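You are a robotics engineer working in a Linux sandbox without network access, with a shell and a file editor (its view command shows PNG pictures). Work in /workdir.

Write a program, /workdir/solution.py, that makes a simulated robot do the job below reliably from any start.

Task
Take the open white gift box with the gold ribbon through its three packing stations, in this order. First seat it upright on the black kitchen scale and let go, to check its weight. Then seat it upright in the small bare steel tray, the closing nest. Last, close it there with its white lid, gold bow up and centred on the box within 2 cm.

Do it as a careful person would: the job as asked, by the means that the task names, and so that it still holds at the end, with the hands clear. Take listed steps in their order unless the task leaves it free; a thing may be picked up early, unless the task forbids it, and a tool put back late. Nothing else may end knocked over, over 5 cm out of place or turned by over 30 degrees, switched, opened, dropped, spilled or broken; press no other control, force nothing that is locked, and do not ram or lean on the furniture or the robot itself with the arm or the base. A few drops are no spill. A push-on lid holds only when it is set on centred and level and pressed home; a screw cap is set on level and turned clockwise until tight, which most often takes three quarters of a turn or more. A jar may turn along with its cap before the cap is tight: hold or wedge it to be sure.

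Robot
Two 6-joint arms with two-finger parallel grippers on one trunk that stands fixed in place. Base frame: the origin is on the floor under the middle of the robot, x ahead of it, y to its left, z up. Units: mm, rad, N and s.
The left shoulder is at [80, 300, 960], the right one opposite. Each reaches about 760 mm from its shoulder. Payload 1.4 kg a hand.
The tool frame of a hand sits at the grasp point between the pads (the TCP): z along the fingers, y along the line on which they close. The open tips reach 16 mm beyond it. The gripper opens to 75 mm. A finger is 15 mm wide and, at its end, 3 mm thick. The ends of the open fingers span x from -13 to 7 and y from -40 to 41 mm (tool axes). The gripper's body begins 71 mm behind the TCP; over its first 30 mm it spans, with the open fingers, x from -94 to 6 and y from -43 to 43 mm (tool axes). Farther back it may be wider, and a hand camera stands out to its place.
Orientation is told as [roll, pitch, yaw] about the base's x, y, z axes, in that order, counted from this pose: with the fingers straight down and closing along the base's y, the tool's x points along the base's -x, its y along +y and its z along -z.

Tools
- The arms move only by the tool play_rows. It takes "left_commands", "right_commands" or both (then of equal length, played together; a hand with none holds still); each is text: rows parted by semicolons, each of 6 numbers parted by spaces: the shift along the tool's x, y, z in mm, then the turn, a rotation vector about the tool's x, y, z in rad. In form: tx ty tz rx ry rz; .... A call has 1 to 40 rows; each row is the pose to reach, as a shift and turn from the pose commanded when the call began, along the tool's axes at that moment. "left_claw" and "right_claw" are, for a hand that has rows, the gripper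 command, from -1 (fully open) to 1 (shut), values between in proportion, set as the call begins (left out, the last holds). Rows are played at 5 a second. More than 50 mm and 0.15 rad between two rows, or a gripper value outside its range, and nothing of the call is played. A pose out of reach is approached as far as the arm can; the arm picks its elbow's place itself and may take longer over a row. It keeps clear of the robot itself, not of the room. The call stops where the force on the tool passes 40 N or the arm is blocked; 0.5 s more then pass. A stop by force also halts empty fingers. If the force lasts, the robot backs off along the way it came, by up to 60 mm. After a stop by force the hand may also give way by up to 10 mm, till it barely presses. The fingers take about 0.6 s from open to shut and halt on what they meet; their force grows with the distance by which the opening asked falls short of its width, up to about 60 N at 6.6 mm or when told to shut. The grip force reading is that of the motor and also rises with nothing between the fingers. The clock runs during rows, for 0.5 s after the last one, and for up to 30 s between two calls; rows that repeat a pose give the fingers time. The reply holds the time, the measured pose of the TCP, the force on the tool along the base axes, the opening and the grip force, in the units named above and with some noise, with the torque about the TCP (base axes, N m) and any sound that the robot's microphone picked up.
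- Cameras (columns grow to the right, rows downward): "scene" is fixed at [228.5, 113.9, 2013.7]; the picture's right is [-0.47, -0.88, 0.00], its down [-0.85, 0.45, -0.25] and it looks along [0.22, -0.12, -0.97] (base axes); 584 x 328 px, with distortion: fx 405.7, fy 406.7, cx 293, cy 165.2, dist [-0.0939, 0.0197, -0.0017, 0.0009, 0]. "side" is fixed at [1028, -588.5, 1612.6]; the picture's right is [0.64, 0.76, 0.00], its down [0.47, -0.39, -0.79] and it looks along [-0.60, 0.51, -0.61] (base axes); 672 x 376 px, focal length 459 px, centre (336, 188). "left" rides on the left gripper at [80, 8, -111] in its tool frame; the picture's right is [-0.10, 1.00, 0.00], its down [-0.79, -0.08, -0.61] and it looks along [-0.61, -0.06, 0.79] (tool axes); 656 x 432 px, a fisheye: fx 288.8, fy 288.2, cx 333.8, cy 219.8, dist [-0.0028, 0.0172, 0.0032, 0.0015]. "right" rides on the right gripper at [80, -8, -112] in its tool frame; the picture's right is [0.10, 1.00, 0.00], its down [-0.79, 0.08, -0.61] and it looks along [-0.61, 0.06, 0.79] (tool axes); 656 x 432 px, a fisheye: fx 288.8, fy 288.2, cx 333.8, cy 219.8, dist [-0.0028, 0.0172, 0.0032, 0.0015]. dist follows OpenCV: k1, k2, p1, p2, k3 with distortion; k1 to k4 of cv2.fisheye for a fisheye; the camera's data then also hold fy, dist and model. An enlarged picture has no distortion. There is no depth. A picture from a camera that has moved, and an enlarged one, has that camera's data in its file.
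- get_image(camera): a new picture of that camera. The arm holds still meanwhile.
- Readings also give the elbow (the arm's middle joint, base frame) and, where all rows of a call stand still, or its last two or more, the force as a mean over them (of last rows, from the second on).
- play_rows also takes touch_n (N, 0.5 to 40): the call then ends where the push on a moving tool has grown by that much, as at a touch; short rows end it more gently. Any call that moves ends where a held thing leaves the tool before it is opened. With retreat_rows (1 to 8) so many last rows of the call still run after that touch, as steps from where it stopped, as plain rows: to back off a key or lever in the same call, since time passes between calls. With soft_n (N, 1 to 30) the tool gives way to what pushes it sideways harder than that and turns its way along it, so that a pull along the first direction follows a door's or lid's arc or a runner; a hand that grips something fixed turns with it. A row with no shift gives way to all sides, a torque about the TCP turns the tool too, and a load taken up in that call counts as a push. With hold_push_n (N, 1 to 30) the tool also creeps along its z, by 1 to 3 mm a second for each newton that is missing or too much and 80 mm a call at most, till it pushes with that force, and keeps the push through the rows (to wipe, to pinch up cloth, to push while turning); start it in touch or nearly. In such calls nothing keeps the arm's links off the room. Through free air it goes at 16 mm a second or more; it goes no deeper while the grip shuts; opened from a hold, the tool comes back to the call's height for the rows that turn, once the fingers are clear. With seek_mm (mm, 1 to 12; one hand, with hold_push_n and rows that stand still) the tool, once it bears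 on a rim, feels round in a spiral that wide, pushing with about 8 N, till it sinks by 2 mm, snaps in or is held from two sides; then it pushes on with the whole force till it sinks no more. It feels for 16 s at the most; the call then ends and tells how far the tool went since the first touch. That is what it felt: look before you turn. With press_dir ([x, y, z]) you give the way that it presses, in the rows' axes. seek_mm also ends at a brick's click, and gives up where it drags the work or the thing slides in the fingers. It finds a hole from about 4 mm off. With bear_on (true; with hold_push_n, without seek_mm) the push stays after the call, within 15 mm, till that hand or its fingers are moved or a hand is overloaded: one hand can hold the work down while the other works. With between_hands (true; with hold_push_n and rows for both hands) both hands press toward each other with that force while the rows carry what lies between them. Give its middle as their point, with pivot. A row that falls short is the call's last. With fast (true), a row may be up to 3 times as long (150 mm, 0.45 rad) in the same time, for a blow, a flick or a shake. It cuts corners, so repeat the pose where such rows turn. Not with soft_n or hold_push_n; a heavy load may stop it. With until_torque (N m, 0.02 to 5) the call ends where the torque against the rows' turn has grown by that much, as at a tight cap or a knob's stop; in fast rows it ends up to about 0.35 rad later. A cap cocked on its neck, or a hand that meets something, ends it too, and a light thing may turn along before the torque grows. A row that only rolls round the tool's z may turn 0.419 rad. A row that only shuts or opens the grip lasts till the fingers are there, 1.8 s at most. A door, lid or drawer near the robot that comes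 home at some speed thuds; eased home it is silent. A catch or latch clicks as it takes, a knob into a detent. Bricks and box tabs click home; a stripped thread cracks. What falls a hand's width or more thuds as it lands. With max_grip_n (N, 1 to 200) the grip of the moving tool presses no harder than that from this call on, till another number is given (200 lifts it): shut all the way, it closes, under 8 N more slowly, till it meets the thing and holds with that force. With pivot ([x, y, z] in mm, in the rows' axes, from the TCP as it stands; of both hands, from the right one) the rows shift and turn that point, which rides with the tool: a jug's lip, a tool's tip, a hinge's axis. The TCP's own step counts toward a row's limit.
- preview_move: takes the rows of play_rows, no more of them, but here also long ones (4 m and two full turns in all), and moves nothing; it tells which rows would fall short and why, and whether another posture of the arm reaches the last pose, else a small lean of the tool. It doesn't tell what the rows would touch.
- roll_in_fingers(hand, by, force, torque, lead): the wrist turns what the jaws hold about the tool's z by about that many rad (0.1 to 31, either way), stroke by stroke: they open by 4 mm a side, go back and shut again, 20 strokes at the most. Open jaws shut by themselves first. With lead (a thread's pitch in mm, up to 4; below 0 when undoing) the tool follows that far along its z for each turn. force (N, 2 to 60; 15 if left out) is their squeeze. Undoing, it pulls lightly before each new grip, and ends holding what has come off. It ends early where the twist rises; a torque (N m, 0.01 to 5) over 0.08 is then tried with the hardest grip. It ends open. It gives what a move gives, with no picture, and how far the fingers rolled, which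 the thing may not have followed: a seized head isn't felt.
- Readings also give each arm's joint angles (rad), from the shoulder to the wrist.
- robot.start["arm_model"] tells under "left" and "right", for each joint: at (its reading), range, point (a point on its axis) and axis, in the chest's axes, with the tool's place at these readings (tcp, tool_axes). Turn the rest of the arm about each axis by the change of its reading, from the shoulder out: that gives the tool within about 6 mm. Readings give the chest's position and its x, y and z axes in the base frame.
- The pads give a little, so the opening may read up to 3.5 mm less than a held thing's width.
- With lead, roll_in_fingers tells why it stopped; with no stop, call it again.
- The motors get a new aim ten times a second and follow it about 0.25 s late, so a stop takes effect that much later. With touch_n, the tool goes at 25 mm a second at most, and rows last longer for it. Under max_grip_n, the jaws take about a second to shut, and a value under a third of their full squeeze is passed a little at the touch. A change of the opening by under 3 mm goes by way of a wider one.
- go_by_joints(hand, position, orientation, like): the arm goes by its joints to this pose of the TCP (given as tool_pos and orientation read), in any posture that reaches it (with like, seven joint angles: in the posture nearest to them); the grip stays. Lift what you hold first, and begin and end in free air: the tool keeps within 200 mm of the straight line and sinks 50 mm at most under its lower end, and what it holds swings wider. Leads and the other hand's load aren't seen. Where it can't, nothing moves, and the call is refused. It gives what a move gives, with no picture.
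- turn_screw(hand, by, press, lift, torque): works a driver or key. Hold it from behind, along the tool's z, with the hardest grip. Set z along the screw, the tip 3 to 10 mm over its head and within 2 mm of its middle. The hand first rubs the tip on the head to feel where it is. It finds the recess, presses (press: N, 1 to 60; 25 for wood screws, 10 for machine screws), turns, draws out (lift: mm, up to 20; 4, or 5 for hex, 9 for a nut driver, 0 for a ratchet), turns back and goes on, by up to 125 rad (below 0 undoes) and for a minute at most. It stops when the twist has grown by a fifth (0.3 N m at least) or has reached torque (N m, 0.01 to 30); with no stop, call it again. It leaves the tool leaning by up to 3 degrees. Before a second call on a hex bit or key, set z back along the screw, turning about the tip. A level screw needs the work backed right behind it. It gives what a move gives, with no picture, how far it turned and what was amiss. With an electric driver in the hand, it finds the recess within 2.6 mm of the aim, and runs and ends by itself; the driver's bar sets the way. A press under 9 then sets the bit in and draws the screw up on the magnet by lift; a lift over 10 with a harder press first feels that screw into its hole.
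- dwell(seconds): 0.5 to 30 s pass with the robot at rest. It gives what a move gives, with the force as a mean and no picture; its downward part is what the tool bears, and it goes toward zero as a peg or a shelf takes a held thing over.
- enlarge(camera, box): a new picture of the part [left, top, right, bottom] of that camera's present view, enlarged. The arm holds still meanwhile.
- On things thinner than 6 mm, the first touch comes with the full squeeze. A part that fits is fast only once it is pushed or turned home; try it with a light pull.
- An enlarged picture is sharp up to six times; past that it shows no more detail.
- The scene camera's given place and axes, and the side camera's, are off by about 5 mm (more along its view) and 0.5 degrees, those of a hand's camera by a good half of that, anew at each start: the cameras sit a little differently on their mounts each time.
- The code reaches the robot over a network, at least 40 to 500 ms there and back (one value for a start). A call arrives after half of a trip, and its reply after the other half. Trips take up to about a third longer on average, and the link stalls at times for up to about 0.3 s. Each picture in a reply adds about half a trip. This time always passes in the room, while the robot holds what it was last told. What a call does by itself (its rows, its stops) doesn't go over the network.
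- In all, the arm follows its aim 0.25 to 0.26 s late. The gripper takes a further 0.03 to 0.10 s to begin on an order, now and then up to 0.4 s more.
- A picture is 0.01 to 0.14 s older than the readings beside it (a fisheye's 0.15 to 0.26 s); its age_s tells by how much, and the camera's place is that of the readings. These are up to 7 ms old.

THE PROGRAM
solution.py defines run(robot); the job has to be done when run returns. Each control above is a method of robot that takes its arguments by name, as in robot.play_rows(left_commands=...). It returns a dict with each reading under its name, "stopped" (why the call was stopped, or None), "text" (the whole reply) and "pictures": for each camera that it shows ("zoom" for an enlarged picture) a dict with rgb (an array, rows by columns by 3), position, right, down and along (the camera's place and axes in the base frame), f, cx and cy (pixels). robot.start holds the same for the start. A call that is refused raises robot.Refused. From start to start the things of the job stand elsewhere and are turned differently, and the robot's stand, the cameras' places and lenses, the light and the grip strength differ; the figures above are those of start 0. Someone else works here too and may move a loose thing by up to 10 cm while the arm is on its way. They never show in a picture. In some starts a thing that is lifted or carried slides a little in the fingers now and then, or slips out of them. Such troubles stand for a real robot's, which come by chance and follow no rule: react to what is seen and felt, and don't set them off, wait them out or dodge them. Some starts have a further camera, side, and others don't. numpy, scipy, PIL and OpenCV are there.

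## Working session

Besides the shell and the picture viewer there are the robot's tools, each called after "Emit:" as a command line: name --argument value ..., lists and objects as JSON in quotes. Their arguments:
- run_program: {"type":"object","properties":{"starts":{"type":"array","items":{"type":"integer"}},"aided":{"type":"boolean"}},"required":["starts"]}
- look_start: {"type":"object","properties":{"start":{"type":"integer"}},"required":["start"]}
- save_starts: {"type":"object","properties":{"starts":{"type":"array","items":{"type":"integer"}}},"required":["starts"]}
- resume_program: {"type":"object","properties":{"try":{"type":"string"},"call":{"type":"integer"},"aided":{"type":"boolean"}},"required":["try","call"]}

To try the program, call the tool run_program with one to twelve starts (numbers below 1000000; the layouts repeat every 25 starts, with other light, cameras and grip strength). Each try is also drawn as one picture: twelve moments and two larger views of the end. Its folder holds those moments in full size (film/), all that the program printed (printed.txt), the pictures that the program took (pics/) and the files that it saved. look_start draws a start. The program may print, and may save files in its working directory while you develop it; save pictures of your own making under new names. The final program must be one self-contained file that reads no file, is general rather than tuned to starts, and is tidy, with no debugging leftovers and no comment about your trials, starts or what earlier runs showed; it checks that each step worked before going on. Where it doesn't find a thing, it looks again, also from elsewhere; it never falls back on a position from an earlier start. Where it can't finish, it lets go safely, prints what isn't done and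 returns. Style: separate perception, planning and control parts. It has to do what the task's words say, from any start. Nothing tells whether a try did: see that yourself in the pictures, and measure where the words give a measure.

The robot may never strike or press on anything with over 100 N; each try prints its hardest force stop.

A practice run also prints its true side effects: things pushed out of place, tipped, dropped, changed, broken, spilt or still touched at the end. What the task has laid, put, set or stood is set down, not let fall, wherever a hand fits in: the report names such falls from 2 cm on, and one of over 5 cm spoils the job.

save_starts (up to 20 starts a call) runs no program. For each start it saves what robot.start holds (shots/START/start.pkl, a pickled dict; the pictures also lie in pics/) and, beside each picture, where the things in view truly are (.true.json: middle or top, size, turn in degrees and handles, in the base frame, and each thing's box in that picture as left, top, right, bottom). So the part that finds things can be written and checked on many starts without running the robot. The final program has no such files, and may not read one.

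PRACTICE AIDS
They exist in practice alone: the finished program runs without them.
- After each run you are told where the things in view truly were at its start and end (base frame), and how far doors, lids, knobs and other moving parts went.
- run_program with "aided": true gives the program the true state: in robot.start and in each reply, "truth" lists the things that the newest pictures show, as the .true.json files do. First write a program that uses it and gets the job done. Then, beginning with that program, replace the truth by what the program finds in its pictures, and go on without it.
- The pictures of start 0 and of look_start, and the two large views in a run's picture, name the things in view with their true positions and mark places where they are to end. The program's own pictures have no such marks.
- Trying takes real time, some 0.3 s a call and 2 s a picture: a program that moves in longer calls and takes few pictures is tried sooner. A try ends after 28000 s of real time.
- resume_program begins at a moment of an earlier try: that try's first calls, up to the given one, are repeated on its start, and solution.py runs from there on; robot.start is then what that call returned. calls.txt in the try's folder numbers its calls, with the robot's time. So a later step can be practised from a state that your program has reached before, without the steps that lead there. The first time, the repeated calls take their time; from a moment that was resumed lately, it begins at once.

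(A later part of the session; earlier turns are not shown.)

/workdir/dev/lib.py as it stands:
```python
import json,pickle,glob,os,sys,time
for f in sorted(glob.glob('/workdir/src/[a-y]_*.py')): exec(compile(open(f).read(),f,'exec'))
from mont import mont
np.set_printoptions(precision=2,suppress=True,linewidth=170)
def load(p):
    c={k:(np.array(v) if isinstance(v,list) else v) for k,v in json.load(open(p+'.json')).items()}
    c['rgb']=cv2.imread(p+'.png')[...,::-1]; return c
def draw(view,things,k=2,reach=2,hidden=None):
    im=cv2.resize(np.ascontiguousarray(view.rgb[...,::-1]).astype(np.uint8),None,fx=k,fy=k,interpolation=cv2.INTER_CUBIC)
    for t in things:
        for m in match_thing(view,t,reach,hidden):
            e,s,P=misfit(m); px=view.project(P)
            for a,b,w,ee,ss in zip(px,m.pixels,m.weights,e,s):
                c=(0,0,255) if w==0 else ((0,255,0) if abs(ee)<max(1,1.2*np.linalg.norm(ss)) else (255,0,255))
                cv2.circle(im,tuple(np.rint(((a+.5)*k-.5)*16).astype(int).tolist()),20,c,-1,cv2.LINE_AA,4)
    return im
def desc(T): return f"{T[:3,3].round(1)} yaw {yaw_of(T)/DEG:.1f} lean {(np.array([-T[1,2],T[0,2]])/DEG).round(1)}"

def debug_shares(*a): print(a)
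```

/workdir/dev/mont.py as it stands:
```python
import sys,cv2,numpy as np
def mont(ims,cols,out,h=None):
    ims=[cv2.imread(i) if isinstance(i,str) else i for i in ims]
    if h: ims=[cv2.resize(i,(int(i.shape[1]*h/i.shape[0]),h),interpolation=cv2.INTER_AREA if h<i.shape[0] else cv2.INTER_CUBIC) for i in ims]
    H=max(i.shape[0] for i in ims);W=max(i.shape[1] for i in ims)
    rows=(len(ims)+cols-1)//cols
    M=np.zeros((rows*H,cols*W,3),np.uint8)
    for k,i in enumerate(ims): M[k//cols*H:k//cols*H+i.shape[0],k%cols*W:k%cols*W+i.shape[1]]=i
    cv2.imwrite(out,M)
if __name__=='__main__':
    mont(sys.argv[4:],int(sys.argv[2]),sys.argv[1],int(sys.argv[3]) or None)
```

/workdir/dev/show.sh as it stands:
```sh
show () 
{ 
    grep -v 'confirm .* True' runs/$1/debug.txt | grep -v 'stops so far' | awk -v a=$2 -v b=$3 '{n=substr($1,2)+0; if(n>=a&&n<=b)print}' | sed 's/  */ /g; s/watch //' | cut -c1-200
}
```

Emit:
run_program --starts '[16,11,9,13,12,14,18,19]' --aided true

```text
start 16: the program ran to its end; ended at 1089 s after 870 calls; force stops 0; side effects: drip tray was pushed out of place; picture: runs/014_start16/film.png
truly, at the start (base frame, mm): gift box middle [504.0, 351.0, 958.0], turned 105.0 degrees; kitchen scale pan top [578.0, 150.0, 928.0], turned -90.0 degrees; drip tray top [507.0, -58.0, 912.0], turned 154.0 degrees; box lid middle [468.0, -321.0, 936.0], turned 46.0 degrees; tool drawer middle [587.0, -580.0, 829.0], slid to 0.0 (shut 0.0, open 300.0)
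truly, at the end (base frame, mm): gift box middle [587.0, -36.0, 962.0], turned 67.0 degrees; kitchen scale pan top [578.0, 150.0, 928.0], turned -90.0 degrees; drip tray top [558.0, -29.0, 912.0], turned 157.0 degrees; box lid middle [590.0, -28.0, 1023.0], turned 68.0 degrees; kitchen scale tare button middle [474.0, 95.0, 929.0], slid to -0.0 (shut 0.0, open 2.0); kitchen scale middle [560.0, 150.0, 919.0], turned -90.0 degrees; drip tray middle [559.0, -26.0, 915.0], turned 157.0 degrees; label drawer middle [587.0, 180.0, 829.0], slid to 0.0 (shut 0.0, open 300.0); curled label strip middle [732.0, -69.0, 927.0], turned -91.0 degrees; candle glass middle [818.0, -7.0, 956.0], turned -91.0 degrees
truly, parts that move: tool drawer slides from 0 (shut) to 300 (open) mm: 0 at the start, 0 to 0 on the way, 0 at the end; kitchen scale tare button slides from 0 (shut) to 2 (open) mm: -0 at the start, -0 to -0 on the way, -0 at the end; label drawer slides from 0 (shut) to 300 (open) mm: 0 at the start, 0 to 0 on the way, 0 at the end; thermometer key slides from 0 (shut) to 2 (open) mm: -0 at the start, -0 to -0 on the way, -0 at the end
Trouble: the box does not sit right on the tray.
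{'old': [1, 0, 1], 'a': [0, 0, 1], 'b': [0, 0, 0], 'c': [0, 0, 1], 'd': [0, 1, 1], 'e': [0, 1, 1], 'f': [1, 0, 1]}
Trouble: the right arm cannot reach its goal.
Trouble: the box is no longer seated in the tray.
Trouble: the box is no longer seated in the tray.
{'old': [1, 1, 1], 'a': [1, 1, 1], 'b': [0, 1, 1], 'c': [0, 1, 0], 'd': [1, 0, 1], 'e': [1, 1, 1], 'f': [1, 1, 0]}
recent call last):
  File "solution.py", line 1632, in run
    try: _run0(_Proxy(robot))
         ~~~~~^^^^^^^^^^^^^^^
  File "solution.py", line 1550, in run
    Job(robot).run()
    ~~~~~~~~~~~~~~^^
  File "solution.py", line 1540, in run
    self.advance()
    ~~~~~~~~~~~~^^
  File "solution.py", line 1526, in advance
    Transfer(self.world, station).run()
    ~~~~~~~~~~~~~~~~~~~~~~~~~~~~~~~~~^^
  File "solution.py", line 1298, in run
    self.set_down()
    ~~~~~~~~~~~~~^^
  File "solution.py", line 1673, in _set_down1
    raise SystemError('experiment over')
SystemError: experiment over

start 11: the program ran to its end; ended at 682 s after 520 calls; force stops 0; side effects: none; picture: runs/014_start11/film.png
truly, at the start (base frame, mm): gift box middle [565.0, 399.0, 958.0], turned -23.0 degrees; kitchen scale pan top [628.0, 150.0, 928.0], turned -90.0 degrees; drip tray top [587.0, -68.0, 912.0], turned -177.0 degrees; box lid middle [604.0, -253.0, 936.0], turned -52.0 degrees; kitchen scale tare button middle [524.0, 95.0, 929.0], slid to -0.0 (shut 0.0, open 2.0); kitchen scale middle [610.0, 150.0, 919.0], turned -90.0 degrees; label drawer middle [637.0, 180.0, 829.0], slid to 0.0 (shut 0.0, open 300.0); drip tray middle [587.0, -65.0, 915.0], turned -177.0 degrees; tool drawer middle [637.0, -580.0, 829.0], slid to 0.0 (shut 0.0, open 300.0)
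truly, at the end (base frame, mm): gift box middle [653.0, -32.0, 962.0], turned -87.0 degrees; kitchen scale pan top [628.0, 150.0, 928.0], turned -90.0 degrees; drip tray top [622.0, -38.0, 912.0], turned -178.0 degrees; box lid middle [661.0, -31.0, 1023.0], turned 2.0 degrees; kitchen scale tare button middle [524.0, 95.0, 929.0], slid to -0.0 (shut 0.0, open 2.0); kitchen scale middle [610.0, 150.0, 919.0], turned -90.0 degrees; drip tray middle [621.0, -35.0, 915.0], turned -178.0 degrees; label drawer middle [637.0, 180.0, 829.0], slid to 0.0 (shut 0.0, open 300.0); curled label strip middle [782.0, -69.0, 927.0], turned -91.0 degrees
truly, parts that move: kitchen scale tare button slides from 0 (shut) to 2 (open) mm: -0 at the start, -0 to 2 on the way, -0 at the end; label drawer slides from 0 (shut) to 300 (open) mm: 0 at the start, 0 to 0 on the way, 0 at the end; tool drawer slides from 0 (shut) to 300 (open) mm: 0 at the start, 0 to 0 on the way, 0 at the end; thermometer key slides from 0 (shut) to 2 (open) mm: -0 at the start, -0 to -0 on the way, -0 at the end
Trouble: the left arm was stopped: stopped in row 11 (left hand): the arm was blocked; the commanded pose is now the measured one.
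Trouble: the box is not where it should be.
{'old': [1, 1, 1], 'a': [0, 1, 1], 'b': [1, 1, 0], 'c': [1, 1, 1], 'd': [1, 1, 1], 'e': [1, 1, 0], 'f': [0, 0, 1]}
recent call last):
  File "solution.py", line 1632, in run
    try: _run0(_Proxy(robot))
         ~~~~~^^^^^^^^^^^^^^^
  File "solution.py", line 1550, in run
    Job(robot).run()
    ~~~~~~~~~~~~~~^^
  File "solution.py", line 1540, in run
    self.advance()
    ~~~~~~~~~~~~^^
  File "solution.py", line 1526, in advance
    Transfer(self.world, station).run()
    ~~~~~~~~~~~~~~~~~~~~~~~~~~~~~~~~~^^
  File "solution.py", line 1298, in run
    self.set_down()
    ~~~~~~~~~~~~~^^
  File "solution.py", line 1673, in _set_down1
    raise SystemError('experiment over')
SystemError: experiment over

start 9: the program ran to its end; ended at 702 s after 458 calls; force stops 0; side effects: none; picture: runs/014_start9/film.png
truly, at the start (base frame, mm): gift box middle [649.0, 352.0, 958.0], turned -35.0 degrees; kitchen scale pan top [628.0, 150.0, 928.0], turned -90.0 degrees; drip tray top [573.0, -38.0, 912.0], turned -11.0 degrees; box lid middle [521.0, -249.0, 936.0], turned 114.0 degrees; kitchen scale tare button middle [524.0, 95.0, 929.0], slid to -0.0 (shut 0.0, open 2.0); kitchen scale middle [610.0, 150.0, 919.0], turned -90.0 degrees; label drawer middle [637.0, 180.0, 829.0], slid to 0.0 (shut 0.0, open 300.0); drip tray middle [572.0, -41.0, 915.0], turned -11.0 degrees; tool drawer middle [637.0, -580.0, 829.0], slid to 0.0 (shut 0.0, open 300.0)
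truly, at the end (base frame, mm): gift box middle [588.0, -33.0, 962.0], turned -101.0 degrees; kitchen scale pan top [628.0, 150.0, 928.0], turned -90.0 degrees; drip tray top [580.0, -27.0, 912.0], turned -11.0 degrees; box lid middle [588.0, -29.0, 1023.0], turned 169.0 degrees; kitchen scale tare button middle [524.0, 95.0, 929.0], slid to -0.0 (shut 0.0, open 2.0); kitchen scale middle [610.0, 150.0, 919.0], turned -90.0 degrees; drip tray middle [580.0, -30.0, 915.0], turned -11.0 degrees; label drawer middle [637.0, 180.0, 829.0], slid to 0.0 (shut 0.0, open 300.0)
truly, parts that move: kitchen scale tare button slides from 0 (shut) to 2 (open) mm: -0 at the start, -0 to -0 on the way, -0 at the end; label drawer slides from 0 (shut) to 300 (open) mm: 0 at the start, 0 to 0 on the way, 0 at the end; tool drawer slides from 0 (shut) to 300 (open) mm: 0 at the start, 0 to 0 on the way, 0 at the end; thermometer key slides from 0 (shut) to 2 (open) mm: -0 at the start, -0 to -0 on the way, -0 at the end
{'old': [1, 0, 0], 'a': [1, 0, 1], 'b': [1, 1, 1], 'c': [1, 1, 0], 'd': [1, 1, 1], 'e': [0, 1, 0], 'f': [1, 1, 0]}
recent call last):
  File "solution.py", line 1632, in run
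    try: _run0(_Proxy(robot))
         ~~~~~^^^^^^^^^^^^^^^
  File "solution.py", line 1550, in run
    Job(robot).run()
    ~~~~~~~~~~~~~~^^
  File "solution.py", line 1540, in run
    self.advance()
    ~~~~~~~~~~~~^^
  File "solution.py", line 1526, in advance
    Transfer(self.world, station).run()
    ~~~~~~~~~~~~~~~~~~~~~~~~~~~~~~~~~^^
  File "solution.py", line 1298, in run
    self.set_down()
    ~~~~~~~~~~~~~^^
  File "solution.py", line 1673, in _set_down1
    raise SystemError('experiment over')
SystemError: experiment over

start 13: the program ran to its end; ended at 481 s after 409 calls; force stops 0; side effects: none; picture: runs/014_start13/film.png
truly, at the start (base frame, mm): gift box middle [606.0, 390.0, 958.0], turned 41.0 degrees; kitchen scale pan top [578.0, 200.0, 928.0], turned -90.0 degrees; drip tray top [525.0, -21.0, 912.0], turned 33.0 degrees; box lid middle [539.0, -276.0, 936.0], turned 16.0 degrees; kitchen scale tare button middle [474.0, 145.0, 929.0], slid to -0.0 (shut 0.0, open 2.0); kitchen scale middle [560.0, 200.0, 919.0], turned -90.0 degrees; label drawer middle [587.0, 230.0, 829.0], slid to 0.0 (shut 0.0, open 300.0); drip tray middle [527.0, -24.0, 915.0], turned 33.0 degrees; tool drawer middle [587.0, -530.0, 829.0], slid to 0.0 (shut 0.0, open 300.0)
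truly, at the end (base frame, mm): gift box middle [564.0, -8.0, 962.0], turned -56.0 degrees; kitchen scale pan top [578.0, 200.0, 928.0], turned -90.0 degrees; drip tray top [535.0, -22.0, 912.0], turned 34.0 degrees; box lid middle [572.0, -3.0, 1023.0], turned 34.0 degrees; kitchen scale tare button middle [474.0, 145.0, 929.0], slid to -0.0 (shut 0.0, open 2.0); kitchen scale middle [560.0, 200.0, 919.0], turned -90.0 degrees; drip tray middle [537.0, -24.0, 915.0], turned 34.0 degrees; label drawer middle [587.0, 230.0, 829.0], slid to 0.0 (shut 0.0, open 300.0); curled label strip middle [732.0, -19.0, 927.0], turned -91.0 degrees; candle glass middle [818.0, 43.0, 956.0], turned -91.0 degrees
truly, parts that move: kitchen scale tare button slides from 0 (shut) to 2 (open) mm: -0 at the start, -0 to -0 on the way, -0 at the end; label drawer slides from 0 (shut) to 300 (open) mm: 0 at the start, 0 to 0 on the way, 0 at the end; tool drawer slides from 0 (shut) to 300 (open) mm: 0 at the start, 0 to 0 on the way, 0 at the end; dial turns from 0 (shut) to 355 (open) degrees: 0 at the start, 0 to 0 on the way, 0 at the end; thermometer key slides from 0 (shut) to 2 (open) mm: -0 at the start, -0 to -0 on the way, -0 at the end
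{'old': [1, 1, 0], 'a': [1, 1, 1], 'b': [1, 1, 1], 'c': [1, 1, 1], 'd': [1, 1, 1], 'e': [1, 1, 1], 'f': [1, 1, 0]}
recent call last):
  File "solution.py", line 1632, in run
    try: _run0(_Proxy(robot))
         ~~~~~^^^^^^^^^^^^^^^
  File "solution.py", line 1550, in run
    Job(robot).run()
    ~~~~~~~~~~~~~~^^
  File "solution.py", line 1540, in run
    self.advance()
    ~~~~~~~~~~~~^^
  File "solution.py", line 1526, in advance
    Transfer(self.world, station).run()
    ~~~~~~~~~~~~~~~~~~~~~~~~~~~~~~~~~^^
  File "solution.py", line 1298, in run
    self.set_down()
    ~~~~~~~~~~~~~^^
  File "solution.py", line 1673, in _set_down1
    raise SystemError('experiment over')
SystemError: experiment over

start 12: the program ran to its end; ended at 706 s after 445 calls; force stops 0; side effects: none; picture: runs/014_start12/film.png
truly, at the start (base frame, mm): gift box middle [617.0, 340.0, 958.0], turned -120.0 degrees; kitchen scale pan top [578.0, 150.0, 928.0], turned -90.0 degrees; drip tray top [553.0, -35.0, 912.0], turned -179.0 degrees; box lid middle [460.0, -230.0, 936.0], turned -154.0 degrees; kitchen scale tare button middle [474.0, 95.0, 929.0], slid to -0.0 (shut 0.0, open 2.0); kitchen scale middle [560.0, 150.0, 919.0], turned -90.0 degrees; label drawer middle [587.0, 180.0, 829.0], slid to 0.0 (shut 0.0, open 300.0); tool drawer middle [587.0, -580.0, 829.0], slid to 0.0 (shut 0.0, open 300.0); drip tray middle [553.0, -32.0, 915.0], turned -179.0 degrees
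truly, at the end (base frame, mm): gift box middle [602.0, -20.0, 962.0], turned -177.0 degrees; kitchen scale pan top [578.0, 150.0, 928.0], turned -90.0 degrees; drip tray top [571.0, -26.0, 912.0], turned -177.0 degrees; box lid middle [607.0, -19.0, 1023.0], turned -177.0 degrees; kitchen scale tare button middle [474.0, 95.0, 929.0], slid to -0.0 (shut 0.0, open 2.0); kitchen scale middle [560.0, 150.0, 919.0], turned -90.0 degrees; drip tray middle [571.0, -23.0, 915.0], turned -177.0 degrees; label drawer middle [587.0, 180.0, 829.0], slid to 0.0 (shut 0.0, open 300.0); curled label strip middle [732.0, -69.0, 927.0], turned -91.0 degrees; candle glass middle [818.0, -7.0, 956.0], turned -91.0 degrees
truly, parts that move: kitchen scale tare button slides from 0 (shut) to 2 (open) mm: -0 at the start, -0 to -0 on the way, -0 at the end; label drawer slides from 0 (shut) to 300 (open) mm: 0 at the start, 0 to 0 on the way, 0 at the end; tool drawer slides from 0 (shut) to 300 (open) mm: 0 at the start, 0 to 0 on the way, 0 at the end; thermometer key slides from 0 (shut) to 2 (open) mm: -0 at the start, -0 to -0 on the way, -0 at the end
Trouble: the left hand does not see the box where it was.
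{'old': [1, 1], 'a': [1, 1, 0], 'b': [0, 1, 0], 'c': [1, 0, 0], 'd': [0, 0, 0], 'e': [1, 0, 0], 'f': [1, 1, 1]}
recent call last):
  File "solution.py", line 1632, in run
    try: _run0(_Proxy(robot))
         ~~~~~^^^^^^^^^^^^^^^
  File "solution.py", line 1550, in run
    Job(robot).run()
    ~~~~~~~~~~~~~~^^
  File "solution.py", line 1540, in run
    self.advance()
    ~~~~~~~~~~~~^^
  File "solution.py", line 1526, in advance
    Transfer(self.world, station).run()
    ~~~~~~~~~~~~~~~~~~~~~~~~~~~~~~~~~^^
  File "solution.py", line 1298, in run
    self.set_down()
    ~~~~~~~~~~~~~^^
  File "solution.py", line 1673, in _set_down1
    raise SystemError('experiment over')
SystemError: experiment over

start 14: the program ran to its end; ended at 222 s after 162 calls; force stops 0; side effects: none; picture: runs/014_start14/film.png
truly, at the start (base frame, mm): gift box middle [524.0, 152.0, 958.0], turned -44.0 degrees; kitchen scale pan top [628.0, -50.0, 928.0], turned -90.0 degrees; drip tray top [563.0, -274.0, 912.0], turned -12.0 degrees; box lid middle [565.0, -485.0, 936.0], turned 16.0 degrees; drip tray middle [562.0, -277.0, 915.0], turned -12.0 degrees; kitchen scale tare button middle [524.0, -105.0, 929.0], slid to -0.0 (shut 0.0, open 2.0); thermometer key middle [750.0, 362.0, 924.0], slid to -0.0 (shut 0.0, open 2.0); probe thermometer middle [750.0, 460.0, 917.0], turned -90.0 degrees; kitchen scale middle [610.0, -50.0, 919.0], turned -90.0 degrees; label drawer middle [637.0, -20.0, 829.0], slid to 0.0 (shut 0.0, open 300.0); wick drawer middle [637.0, 670.0, 829.0], slid to 0.0 (shut 0.0, open 300.0)
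truly, at the end (base frame, mm): gift box middle [533.0, 153.0, 958.0], turned -44.0 degrees; kitchen scale pan top [628.0, -50.0, 928.0], turned -90.0 degrees; drip tray top [563.0, -274.0, 912.0], turned -12.0 degrees; box lid middle [565.0, -485.0, 936.0], turned 16.0 degrees; drip tray middle [562.0, -277.0, 915.0], turned -12.0 degrees
truly, parts that move: kitchen scale tare button slides from 0 (shut) to 2 (open) mm: -0 at the start, -0 to -0 on the way, -0 at the end; thermometer key slides from 0 (shut) to 2 (open) mm: -0 at the start, -0 to -0 on the way, -0 at the end; label drawer slides from 0 (shut) to 300 (open) mm: 0 at the start, 0 to 0 on the way, 0 at the end; wick drawer slides from 0 (shut) to 300 (open) mm: 0 at the start, 0 to 0 on the way, 0 at the end
Trouble: the right arm cannot reach its goal.
Trouble: the right arm cannot reach its goal.
Trouble: the right arm cannot reach its goal.
Trouble: the arms cannot take the box to the scale.
Trouble: the arms cannot take the box to the scale.
Trouble: the arms cannot take the box to the scale.
Trouble: the arms cannot take the box to the scale.
Trouble: the arms cannot take the box to the scale.
Trouble: the arms cannot take the box to the scale.
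Trouble: the arms cannot take the box to the scale.
Trouble: the arms cannot take the box to the scale.
Trouble: the arms cannot take the box to the scale.
Not done: weigh the box on the scale; seat the box in the tray; close the box with its lid.

start 18: the program ran to its end; ended at 754 s after 449 calls; force stops 0; side effects: none; picture: runs/014_start18/film.png
truly, at the start (base frame, mm): gift box middle [522.0, 457.0, 958.0], turned 125.0 degrees; kitchen scale pan top [528.0, 150.0, 928.0], turned -90.0 degrees; drip tray top [458.0, -45.0, 912.0], turned -10.0 degrees; box lid middle [476.0, -251.0, 936.0], turned -10.0 degrees; tool drawer middle [537.0, -580.0, 829.0], slid to 0.0 (shut 0.0, open 300.0)
truly, at the end (base frame, mm): gift box middle [484.0, -47.0, 962.0], turned 81.0 degrees; kitchen scale pan top [528.0, 150.0, 928.0], turned -90.0 degrees; drip tray top [461.0, -41.0, 912.0], turned -10.0 degrees; box lid middle [484.0, -47.0, 1011.0], turned -9.0 degrees; kitchen scale middle [510.0, 150.0, 919.0], turned -90.0 degrees; kitchen scale tare button middle [424.0, 95.0, 929.0], slid to -0.0 (shut 0.0, open 2.0); label drawer middle [537.0, 180.0, 829.0], slid to 0.0 (shut 0.0, open 300.0); drip tray middle [460.0, -44.0, 915.0], turned -10.0 degrees; curled label strip middle [682.0, -69.0, 927.0], turned -91.0 degrees; candle glass middle [768.0, -7.0, 956.0], turned -91.0 degrees; candle glass middle [766.0, -109.0, 956.0], turned -91.0 degrees; tool drawer middle [537.0, -580.0, 829.0], slid to 0.0 (shut 0.0, open 300.0)
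truly, parts that move: tool drawer slides from 0 (shut) to 300 (open) mm: 0 at the start, 0 to 0 on the way, 0 at the end; kitchen scale tare button slides from 0 (shut) to 2 (open) mm: -0 at the start, -0 to -0 on the way, -0 at the end; label drawer slides from 0 (shut) to 300 (open) mm: 0 at the start, 0 to 0 on the way, 0 at the end; wick drawer slides from 0 (shut) to 300 (open) mm: 0 at the start, 0 to 0 on the way, 0 at the end; thermometer key slides from 0 (shut) to 2 (open) mm: -0 at the start, -0 to -0 on the way, -0 at the end
Trouble: the left hand does not see the box where it was.
{'old': [1, 1, 1], 'a': [0, 1, 1], 'b': [0, 1, 1], 'c': [1, 1, 1], 'd': [1, 1, 0], 'e': [0, 1, 1], 'f': [1, 1, 1]}
recent call last):
  File "solution.py", line 1632, in run
    try: _run0(_Proxy(robot))
         ~~~~~^^^^^^^^^^^^^^^
  File "solution.py", line 1550, in run
    Job(robot).run()
    ~~~~~~~~~~~~~~^^
  File "solution.py", line 1540, in run
    self.advance()
    ~~~~~~~~~~~~^^
  File "solution.py", line 1526, in advance
    Transfer(self.world, station).run()
    ~~~~~~~~~~~~~~~~~~~~~~~~~~~~~~~~~^^
  File "solution.py", line 1298, in run
    self.set_down()
    ~~~~~~~~~~~~~^^
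  File "solution.py", line 1673, in _set_down1
    raise SystemError('experiment over')
SystemError: experiment over

start 19: the program ran to its end; ended at 599 s after 463 calls; force stops 0; side effects: none; picture: runs/014_start19/film.png
truly, at the start (base frame, mm): gift box middle [475.0, 431.0, 958.0], turned -68.0 degrees; kitchen scale pan top [528.0, 150.0, 928.0], turned -90.0 degrees; drip tray top [460.0, -63.0, 912.0], turned -171.0 degrees; box lid middle [480.0, -313.0, 936.0], turned -54.0 degrees; tool drawer middle [537.0, -580.0, 829.0], slid to 0.0 (shut 0.0, open 300.0)
truly, at the end (base frame, mm): gift box middle [499.0, -40.0, 962.0], turned -82.0 degrees; kitchen scale pan top [528.0, 150.0, 928.0], turned -90.0 degrees; drip tray top [469.0, -49.0, 912.0], turned -172.0 degrees; box lid middle [512.0, -29.0, 1034.0], turned 5.0 degrees; kitchen scale tare button middle [424.0, 95.0, 929.0], slid to -0.0 (shut 0.0, open 2.0); kitchen scale middle [510.0, 150.0, 919.0], turned -90.0 degrees; drip tray middle [469.0, -46.0, 915.0], turned -172.0 degrees; label drawer middle [537.0, 180.0, 829.0], slid to 0.0 (shut 0.0, open 300.0); curled label strip middle [682.0, -69.0, 927.0], turned -91.0 degrees; candle glass middle [768.0, -7.0, 956.0], turned -91.0 degrees; tool drawer middle [537.0, -580.0, 829.0], slid to 0.0 (shut 0.0, open 300.0); candle glass middle [766.0, -109.0, 956.0], turned -91.0 degrees
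truly, parts that move: tool drawer slides from 0 (shut) to 300 (open) mm: 0 at the start, 0 to 0 on the way, 0 at the end; kitchen scale tare button slides from 0 (shut) to 2 (open) mm: -0 at the start, -0 to -0 on the way, -0 at the end; label drawer slides from 0 (shut) to 300 (open) mm: 0 at the start, 0 to 0 on the way, 0 at the end; thermometer key slides from 0 (shut) to 2 (open) mm: -0 at the start, -0 to -0 on the way, -0 at the end
Trouble: the left hand does not see the box where it was.
{'old': [1, 1, 1], 'a': [1, 1, 1], 'b': [1, 1, 1], 'c': [1, 1, 1], 'd': [1, 0, 1], 'e': [1, 1, 0], 'f': [1, 1, 0]}
recent call last):
  File "solution.py", line 1632, in run
    try: _run0(_Proxy(robot))
         ~~~~~^^^^^^^^^^^^^^^
  File "solution.py", line 1550, in run
    Job(robot).run()
    ~~~~~~~~~~~~~~^^
  File "solution.py", line 1540, in run
    self.advance()
    ~~~~~~~~~~~~^^
  File "solution.py", line 1526, in advance
    Transfer(self.world, station).run()
    ~~~~~~~~~~~~~~~~~~~~~~~~~~~~~~~~~^^
  File "solution.py", line 1298, in run
    self.set_down()
    ~~~~~~~~~~~~~^^
  File "solution.py", line 1673, in _set_down1
    raise SystemError('experiment over')
SystemError: experiment over
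```

```bash
cd /workdir; . dev/show.sh; show 014_start11 17 125 | cut -c1-230; grep -n -A3 -B6 'TROUBLE' runs/014_start12/debug.txt | cut -c1-200 | grep -v confirm; grep -B3 'TROUBLE' runs/014_start18/debug.txt runs/014_start19/debug.txt | cut -c1-220| grep -v confirm
```

```text
[19] orient right True tries 1 [1. 1. 0.77 0. ]x0 shift [-1.4 -7.7 -8. ] twist [-0.4 1.2 -3.3]
[21] sight left box True tries 2 [1. 0. 0. 0.]x0 shift [-0.3 -9.6 10.2] twist [ 3.4 -1.7 -5.8]
[23] sight left box True tries 1 [0.96]x0 shift [ 0.7 -9.4 11.1] twist [ 3.2 -2.5 -5.8]
[25] sight left box True tries 1 [0.95]x0 shift [-0.5 -7.1 13.4] twist [ 3.5 -3.5 -5.8]
[28] at grasp box [568.2 395.4 910. ] y66.3 l[-0. -0.] off [162.9 347.4] h -18.0 | T ([565.0, 399.0, 958.0], -23.0, 0, 910.0) | lag [-1.7 -0.2 0.2] w 75.1 g [ 0. 64. 70.] 55.0
[29] gripped box [568.2 395.4 910. ] y66.3 l[-0. -0.] off [162.9 347.4] h -18.0 | T ([564.0, 400.0, 959.0], -23.0, 0, 910.0) | lag [-0.9 -0.1 0.1] w 2.6 g [ 1. 64. 71.] 54.8
[32] box [564. 395.6 960.8] y65.9 l[-0.3 1.1] off [167. 347.] h 32.8 [1. 0.88 0.99 0.99]x1 | T ([562.0, 399.0, 1009.0], -23.0, 1, 959.0) | lag [-2.8 -0.4 -5.1] w 2.6 g [ 0. 62. 72.] 55.1
[36] box [622.7 157.7 955.5] y0.1 l[ 5.6 -2.1] off [ 9.6 11.6] h 27.5 [0.96 0.94 0.5 0.98]x1 | T ([619.0, 155.0, 1004.0], -89.0, 6, 948.0) | lag [-1.8 3.9 -5.7] w 2.6 g [ 9. 61. 65.] 51.8
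[39] box [630. 146.2 949.4] y-1.6 l[ 0. -0.9] off [2.4 2.1] h 21.4 [0.96 0.92 0.62 0.98]x1 | T ([627.0, 149.0, 998.0], -91.0, 0, 949.0) | lag [-2.6 2.9 1.5] w 2.6 g [ 9. 62. 64.] 51.7
[42] box [632.1 147. 936.1] y-0.4 l[-0.2 -0.1] off [1.2 0.3] h 8.1 [0.97 0.95 0.62 0.98]x1 | T ([630.0, 150.0, 985.0], -90.0, 0, 936.0) | lag [-2.1 3.2 -1.7] w 2.6 g [ 9. 61. 65.] 51.6
[45] box [634.2 145.7 928.4] y-0.4 l[-0.2 -0.8] off [3.1 1.4] h 0.4 [0.96 0.96 0.62 0.98]x1 | T ([632.0, 148.0, 977.0], -90.0, 0, 928.0) | lag [-0.3 2.1 2.6] w 2.6 g [ 9. 61. 64.] 51.6
[52] done box [633.8 146.1 927.6] y-0.4 l[ 0.1 -0.4] off [3. 0.8] h -0.4 [0.97 0.98 0.99 0.98]x1 | T ([632.0, 148.0, 976.0], -90.0, 0, 928.0) | lag [ 1.8 0.7 -1.2] w 74.5 g [ 9. 61. 64.] 51.6
[60] orient right True tries 1 [0.35 0.93 0.91 0.89]x0 shift [ 0.3 -5.4 -4.4] twist [-1.3 -0.1 -2.3]
[62] sight left box True tries 1 [0.97 0.55 0.98 0.36]x0 shift [-9.8 -8.9 21.1] twist [-0. -5.9 -2.7]
[64] sight left box True tries 1 [0.84]x0 shift [-7.7 -6.6 18.8] twist [-0.6 -7.2 -2.6]
[66] sight left box True tries 9 [0.65]x0 shift [-6.3 -4.8 18.5] twist [ 0.6 -6. -2.8]
[72] at grasp box [633.3 146. 928. ] y-0.3 l[ 0. -0.] off [ 56.6 213.8] h 14.0 | T ([602.0, 144.0, 976.0], -90.0, 0, 928.0) | lag [-0.1 3. -6.5] w 74.5 g [ 0. 64. 77.] 60.0
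[73] gripped box [633.3 146. 928. ] y-0.3 l[ 0. -0.] off [ 56.6 213.8] h 14.0 | T ([602.0, 147.0, 977.0], -90.0, 0, 928.0) | lag [ 0.2 1.7 -5.1] w 2.6 g [ 1. 64. 77.] 59.9
[76] box [609.1 147.6 950.6] y-0.7 l[ 1.8 -6.4] off [ 33.6 216.9] h 36.6 [1. 0.93 1. 0.99]x3 | T ([602.0, 148.0, 998.0], -90.0, 7, 941.0) | lag [ -3.2 1.5 -13.8] w 2.6 g [31. 64. 82.] 52.5
[77] STOPPED stopped in row 11 (left hand): the arm was blocked; the commanded pose is now the measured one
[88] TROUBLE the left arm was stopped: stopped in row 11 (left hand): the arm was blocked; the commanded pose is now the measured one 
[90] confirm box False [0.12, 0.39, 0.22, 0.03, 0.3, 0.28, 0.27, 0.2, 0.3, 0.35, 0.38] [609.1 147.6 950.6] y-0.7 l[ 1.8 -6.4]
[98] orient right True tries 1 [0.24 0.95 0.92 0.69]x0 shift [-0.1 -5.5 -4.5] twist [-1.3 -0.2 -2.4]
[100] sight left box True tries 1 [0.94 0.4 0.98 0.27]x0 shift [-9.1 -9.4 19.8] twist [ 0.6 -5.8 -2.4]
[102] sight left box True tries 1 [0.94]x0 shift [-11.1 -10. 18.3] twist [ 1. -6.9 -2.5]
[104] sight left box True tries 1 [0.95]x0 shift [-11. -10. 20.4] twist [ 0.8 -6.5 -2. ]
[106] at grasp box [624.7 111.8 928. ] y-0.5 l[-0. -0.] off [ 47. 180.2] h 14.0 | T ([623.0, 114.0, 976.0], -90.0, 0, 928.0) | lag [-0.2 -1.9 6.7] w 74.5 g [ 0. 64. 77.] 60.0
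[107] gripped box [624.7 111.8 928. ] y-0.5 l[-0. -0.] off [ 47. 180.2] h 14.0 | T ([624.0, 117.0, 977.0], -90.0, 0, 928.0) | lag [-0.8 -0.9 2.4] w 2.6 g [ 1. 64. 78.] 60.1
[110] box [623.7 117.3 958.6] y-0.5 l[1.1 0.8] off [ 46.6 185.9] h 44.6 [0.99 0.97 1. 0.98]x1 | T ([623.0, 118.0, 1007.0], -90.0, 1, 956.0) | lag [-0.7 -0.3 -5.5] w 2.6 g [ 1. 61. 74.] 59.7
[114] box [575.7 -64.3 923.1] y1.9 l[-0.3 1. ] off [12.3 1.6] h 9.1 [0.65 0.87 1. 0.99]x4 | T ([579.0, -65.0, 981.0], -88.0, 1, 931.0) | lag [-3. 1.4 -3.7] w 2.6 g [ 8. 59. 100.] 60.2
9-[19] orient right True tries 1 [0.83 1.   0.57 0.  ]x0 shift [  3.1 -10.4 -11.1] twist [-2.3  3.6 -1.5]
10-[21] sight left box False tries 18 [0.16 0.65 0.65 0.94 0.96]x8 shift [0. 0. 0.] twist [0. 0. 0.]
11:[23] TROUBLE the left hand does not see the box where it was 
runs/014_start18/debug.txt-[57] orient right True tries 1 [0.35 0.94 0.96 0.92]x0 shift [  7.5   3.8 -18.1] twist [-2.7  2.6  7.4]
runs/014_start18/debug.txt-[59] sight left box True tries 1 [0.98 0.7  1.   0.92]x0 shift [1.4 6.6 1.2] twist [-0.3 -0.5  0.9]
runs/014_start18/debug.txt-[61] sight left box False tries 9 [0.29]x0 shift [1.4 6.6 1.2] twist [-0.3 -0.5  0.9]
runs/014_start18/debug.txt:[63] TROUBLE the left hand does not see the box where it was 
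--
runs/014_start19/debug.txt-[19] orient right True tries 1 [1.   0.22 0.62 0.  ]x0 shift [-1.1 -5.5  2.6] twist [ 0.9 -0.2  2. ]
runs/014_start19/debug.txt-[21] sight left box True tries 1 [0.97 0.7  0.   0.  ]x0 shift [ 5.6 17.1 -4.5] twist [1.1 1.4 3.9]
runs/014_start19/debug.txt-[23] sight left box False tries 9 [0.53]x0 shift [ 5.6 17.1 -4.5] twist [1.1 1.4 3.9]
runs/014_start19/debug.txt:[25] TROUBLE the left hand does not see the box where it was 
```

```bash
cd /workdir; python3 - <<'E'
import pickle,numpy as np
from scipy.spatial.transform import Rotation as R
P=pickle.load(open('runs/014_start11/plays.pkl','rb'))
np.set_printoptions(precision=2,suppress=True,linewidth=200)
for n,side,c,r,a,F in P:
    if 60<=n<=88: print(n,side,c[:3,3].round(),(r[:3,3]-c[:3,3]).round(1),a,F,'tilt',np.degrees(np.arccos(-r[2,2])).round())
E
python3 dev/mont.py v/m.png 3 430 runs/014_start11/fit_06[246].jpg runs/014_start11/fit_07[56].jpg runs/014_start11/fit_090.jpg; sed -n '60,90p' runs/014_start11/calls.txt | awk '{printf "%s:%s ",$1,$2}'; ls runs/014_start11/film
```

```text
61 left [ 539.  218. 1072.] [-1.2  1.6  5.3] [0.26 0.17 1.54 0.47 1.85 0.05] [0.0, -0.2, 3.1] tilt 57.0
63 left [ 596.  219. 1022.] [-4.5  0.5 -1.3] [0.19 0.39 1.44 0.38 1.73 0.06] [-8.7, 1.2, -3.1] tilt 54.0
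65 left [641. 217. 990.] [-2.3 -1.9  3.3] [0.18 0.6  1.22 0.4  1.71 0.06] [-7.5, 1.3, -1.7] tilt 53.0
67 left [642. 217. 984.] [-0.2 -1.5  4.8] [0.18 0.6  1.26 0.34 1.72 0.06] [2.1, -0.9, 1.4] tilt 54.0
68 left [640. 216. 982.] [ 1.6 -0.3  5.9] [0.18 0.6  1.26 0.34 1.73 0.06] [0.4, 1.1, 1.6] tilt 54.0
69 left [638. 215. 981.] [0.9 0.7 2.4] [0.18 0.6  1.28 0.34 1.73 0.06] [7.6, -1.3, 2.4] tilt 54.0
70 left [639. 214. 984.] [-0.2  1.9 -2.3] [0.18 0.6  1.28 0.34 1.73 0.06] [1.1, 0.6, 0.4] tilt 54.0
71 left [640. 213. 989.] [-0.8  2.8 -6.1] [0.19 0.6  1.28 0.33 1.73 0.06] [5.7, -0.8, 0.8] tilt 54.0
72 left [641. 212. 993.] [-0.1  3.  -6.5] [0.19 0.6  1.26 0.34 1.73 0.06] [-2.9, 1.0, -2.8] tilt 54.0
73 left [641. 212. 993.] [ 0.2  1.7 -5.1] [0.19 0.6  1.27 0.34 1.73 0.07] [2.5, -0.3, 0.9] tilt 54.0
74 left [ 641.  212. 1033.] [ -3.2   1.5 -13.8] [0.19 0.6  1.12 0.5  1.73 0.06] [-1.9, 1.3, -3.0] tilt 53.0
77 left [625. 130. 989.] [0. 0. 0.] [0.35 1.05 0.3  1.11 1.83 0.21] [4.9, -1.9, -0.9] tilt 41.0
78 left [625. 130. 989.] [ 2.7 -0.8  6. ] [0.35 1.04 0.3  1.1  1.83 0.21] [4.8, -2.3, -1.9] tilt 42.0
79 left [625. 130. 989.] [ 3.1 -0.9  6.4] [0.35 1.04 0.3  1.1  1.83 0.21] [5.5, -2.2, -0.9] tilt 42.0
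80 left [625. 130. 989.] [10.4 -3.7 27.9] [0.35 1.02 0.3  1.06 1.83 0.21] [4.3, -0.8, 2.5] tilt 46.0
81 left [ 659.  184. 1051.] [0. 0. 0.] [0.23 0.98 0.29 1.   1.73 0.14] [-3.8, 0.3, -1.3] tilt 51.0
82 left [664. 182. 992.] [ 3.  -0.7 11.7] [0.23 0.93 0.57 0.81 1.73 0.13] [-11.6, 2.4, -2.4] tilt 48.0
83 left [661. 183. 977.] [ 5.9 -0.3 23.9] [0.23 0.92 0.58 0.81 1.73 0.13] [2.3, -0.2, 3.7] tilt 48.0
84 left [ 667.  183. 1001.] [ 0.7 -0.4 -1.5] [0.23 0.91 0.62 0.77 1.73 0.13] [-10.6, 2.7, -4.3] tilt 49.0
85 left [ 667.  183. 1001.] [-1.8 -0.6 -6.4] [0.23 0.92 0.61 0.79 1.73 0.13] [1.1, -0.6, 0.5] tilt 47.0
86 left [ 625.  183. 1054.] [  3.4   0.1 -13.9] [0.24 0.78 0.67 0.9  1.73 0.14] [2.6, 0.7, -1.1] tilt 46.0
87 left [ 629.  183. 1090.] [  0.9  -0.6 -19.5] [0.24 0.63 0.88 0.7  1.72 0.14] [-8.3, 3.2, -7.0] tilt 54.0
88 left [ 232.  421. 1090.] [ 4.9  2.3 -2.8] [-0.61 -0.35  1.68  1.37  1.57  0.01] [2.2, -0.5, 2.1] tilt 25.0
60:80.5 61:84.8 62:85.0 63:87.3 64:87.5 65:89.6 66:89.8 67:91.5 68:92.4 69:93.3 70:94.2 71:95.1 72:96.0 73:100.3 74:102.3 75:102.5 76:102.8 77:107.3 78:108.2 79:109.1 80:110.1 81:112.8 82:115.1 83:116.2 84:117.9 85:120.0 86:121.9 87:123.3 88:127.2 89:130.9 90:131.1 00_0s.png
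01_23s.png
02_48s.png
03_79s.png
04_122s.png
05_168s.png
06_209s.png
07_295s.png
08_415s.png
09_543s.png
10_603s.png
11_682s.png
```

View /workdir/v/m.png

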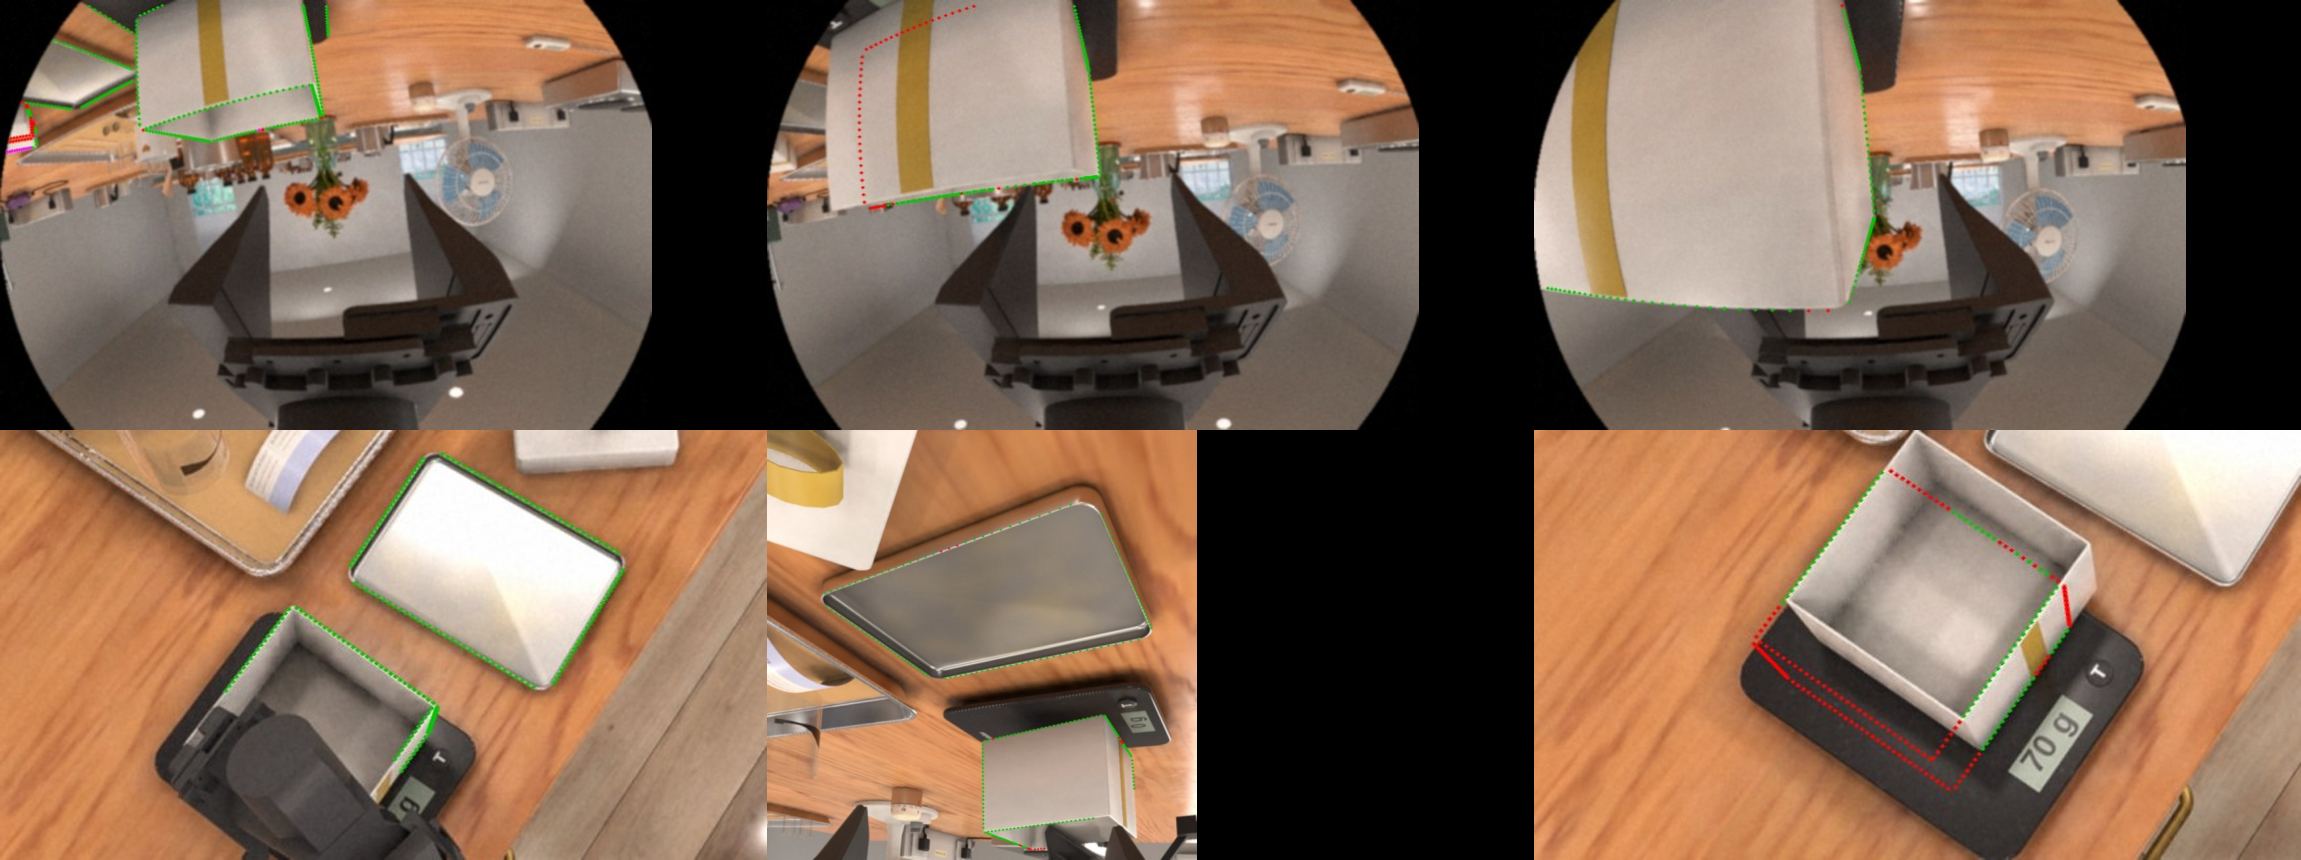

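```bash
cd /workdir; . dev/show.sh; show 014_start11 114 150 | cut -c1-200; echo; show 014_start14 17 45 | cut -c1-200; cat dev/t8.py
```

```text
[114] box [575.7 -64.3 923.1] y1.9 l[-0.3 1. ] off [12.3 1.6] h 9.1 [0.65 0.87 1. 0.99]x4 | T ([579.0, -65.0, 981.0], -88.0, 1, 931.0) | lag [-3. 1.4 -3.7] w 2.6 g [ 8. 59. 100.] 60.2
[127] TROUBLE the box is not where it should be [0.1 0. 0.32 0.98]x4
[135] orient left True tries 6 [1. 0.79 0.48 0.8 ]x0 shift [-6.3 -6.7 12.3] twist [-4.2 -3.9 1.8]
[137] sight right box True tries 9 [0.75 0.29 0.68 0.69]x0 shift [ -0.3 -0.3 -13. ] twist [ 1.2 1.4 -4.3]
[139] sight right box True tries 1 [0.94]x0 shift [-3.1 1.7 -7.1] twist [ 1.9 1.7 -6.7]
[141] sight right box True tries 1 [0.86]x0 shift [-4.5 -2.7 -6.9] twist [ 1.8 1.3 -6.5]
[143] at grasp box [581.5 -67.6 914. ] y-0.2 l[ 0. -0.] off [9. 5.2] h 0.0 | T ([580.0, -64.0, 966.0], -90.0, 3, 914.0) | lag [ 1.4 -7.8 2.2] w 75.1 g [ 0. -64. 67.] 50.0
[144] gripped box [581.5 -67.6 914. ] y-0.2 l[ 0. -0.] off [9. 5.2] h 0.0 | T ([580.0, -67.0, 966.0], -89.0, 3, 914.0) | lag [ 2.9 -5.5 3.7] w 2.6 g [ 1. -65. 67.] 50.0
[147] box [579.1 -64.9 967.8] y0.4 l[3. 0.1] off [10.8 2.3] h 53.8 [0.96 0.95 1. 0.95]x1 | T ([579.0, -67.0, 1017.0], -90.0, 3, 964.0) | lag [ 1.3 -5.5 0.5] w 2.6 g [ 3. -62. 69.] 50.3

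[19] orient left True tries 1 [0.4 0.45 1. 1. ]x0 shift [ 4.8 -5.2 0.6] twist [-2.3 0.1 1.4]
[21] sight right box True tries 1 [0.97 1. 0. 0. ]x0 shift [-4.3 4.2 4.2] twist [ 2.4 -2. -1.9]
[23] sight right box True tries 1 [0.93]x0 shift [-6.1 3.9 1.4] twist [ 1.8 -3.7 -2. ]
[25] sight right box True tries 1 [0.93]x0 shift [-3.4 1.2 2.5] twist [ 2.3 -2.3 -1.7]
[29] at grasp box [529.8 147.6 910. ] y45.7 l[-0. -0.] off [170.7 268.4] h -18.0 | T ([524.0, 152.0, 958.0], -44.0, 0, 910.0) | lag [ 0.9 -1.2 -13. ] w 74.9 g [ 0. -64. 77.] 60.0
[30] gripped box [529.8 147.6 910. ] y45.7 l[-0. -0.] off [170.7 268.4] h -18.0 | T ([525.0, 150.0, 959.0], -43.0, 0, 910.0) | lag [ 0.1 -0.7 -8.2] w 2.3 g [ 1. -64. 76.] 60.3
[35] box [529.4 144.1 951.4] y46.3 l[-0.5 -0.8] off [172.5 265.7] h 23.4 [1. 1. 0.99 0. ]x1 | T ([523.0, 148.0, 1001.0], -43.0, 1, 951.0) | lag [-1.4 -1.6 -0.8] w 2.3 g [ 1. -62. 82.] 60.7
[36] TEXT ['right hand out of reach, approached as far as the arm can: row 1 (row 1: the arm is stretched; short by 4.0 mm and 0.017 rad)']
[40] TEXT ['right hand out of reach, approached as far as the arm can: row 4 (row 4: the arm is stretched; short by 3.0 mm and 0.0 rad)']
"""planning of all three transfers with true poses (optionally displaced)"""
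from lib import *
from t2 import truth
from multiprocessing import Pool
class R:
    def __init__(s,d): s.start=d
def one(arg):
    s,seed=arg
    d=pickle.load(open(f'shots/{s}/start.pkl','rb')); T=truth(s); rng=np.random.default_rng(seed*100+s)
    job=Job(R(d)); w=job.world
    mk=lambda t,dy=0: upright(*t.get('centre',t.get('top'))[:2],910,(t['yaw']+dy)*DEG)
    P={'scale':mk(T['kitchen scale pan'],90)@upright(-18,0,0,0),'tray':mk(T['drip tray']),'box':mk(T['gift box']),'lid':mk(T['box lid'])}
    for n in P: w.things[n]=Body(P[n],edges=KINDS[n].edges)
    if seed:
        for _ in range(200):
            n=rng.choice(['box','lid','tray']); a=rng.uniform(0,6.3); r=rng.uniform(30,100)
            Q=nudged(P[n],np.r_[r*np.cos(a),r*np.sin(a),0,0,0,0])
            if clearance(thing_solids(n,Q),w.solids(but=[n]))>8 and clearance(w.solids(but=[n]),thing_solids(n,Q))>8 and 420<Q[0,3]<650: w.things[n].expect(Q); break
    out=[f'{n}{Q[:2,3].round()}' if seed else ''];t0=time.time()
    for st in (WEIGH,NEST,CLOSE):
        try:
            t=Transfer(w,st); p=t.plan
            o=f"{p.side[0]} t{np.arccos(-p.grasp[2,2])/DEG:.0f} m{p.margin:.2f} sk{yaw_of(p.skew)/DEG:.0f}"
            lk=t.watcher.lookout
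            e=(lk@t.watcher.arm.mount)[:3,3]-p.goal[:3,3]; o+=f" lk {np.arctan2(e[1],e[0])/DEG:.0f}/{np.hypot(*e[:2]):.0f}"
            w[st.thing].expect(p.goal)
        except Trouble as e:
            o='FAIL '+str(e); w[st.thing].expect(seat_of(w,st))
        out.append(o)
    return f"{s}/{seed} "+' | '.join(out)+f' {time.time()-t0:.1f}s'
if __name__=='__main__':
    seeds=[int(a) for a in sys.argv[1:]] or [0]
    with Pool(os.cpu_count()) as p:
        for r in p.imap(one,[(s,k) for k in seeds for s in range(25) if s!=7]): print(r)
```

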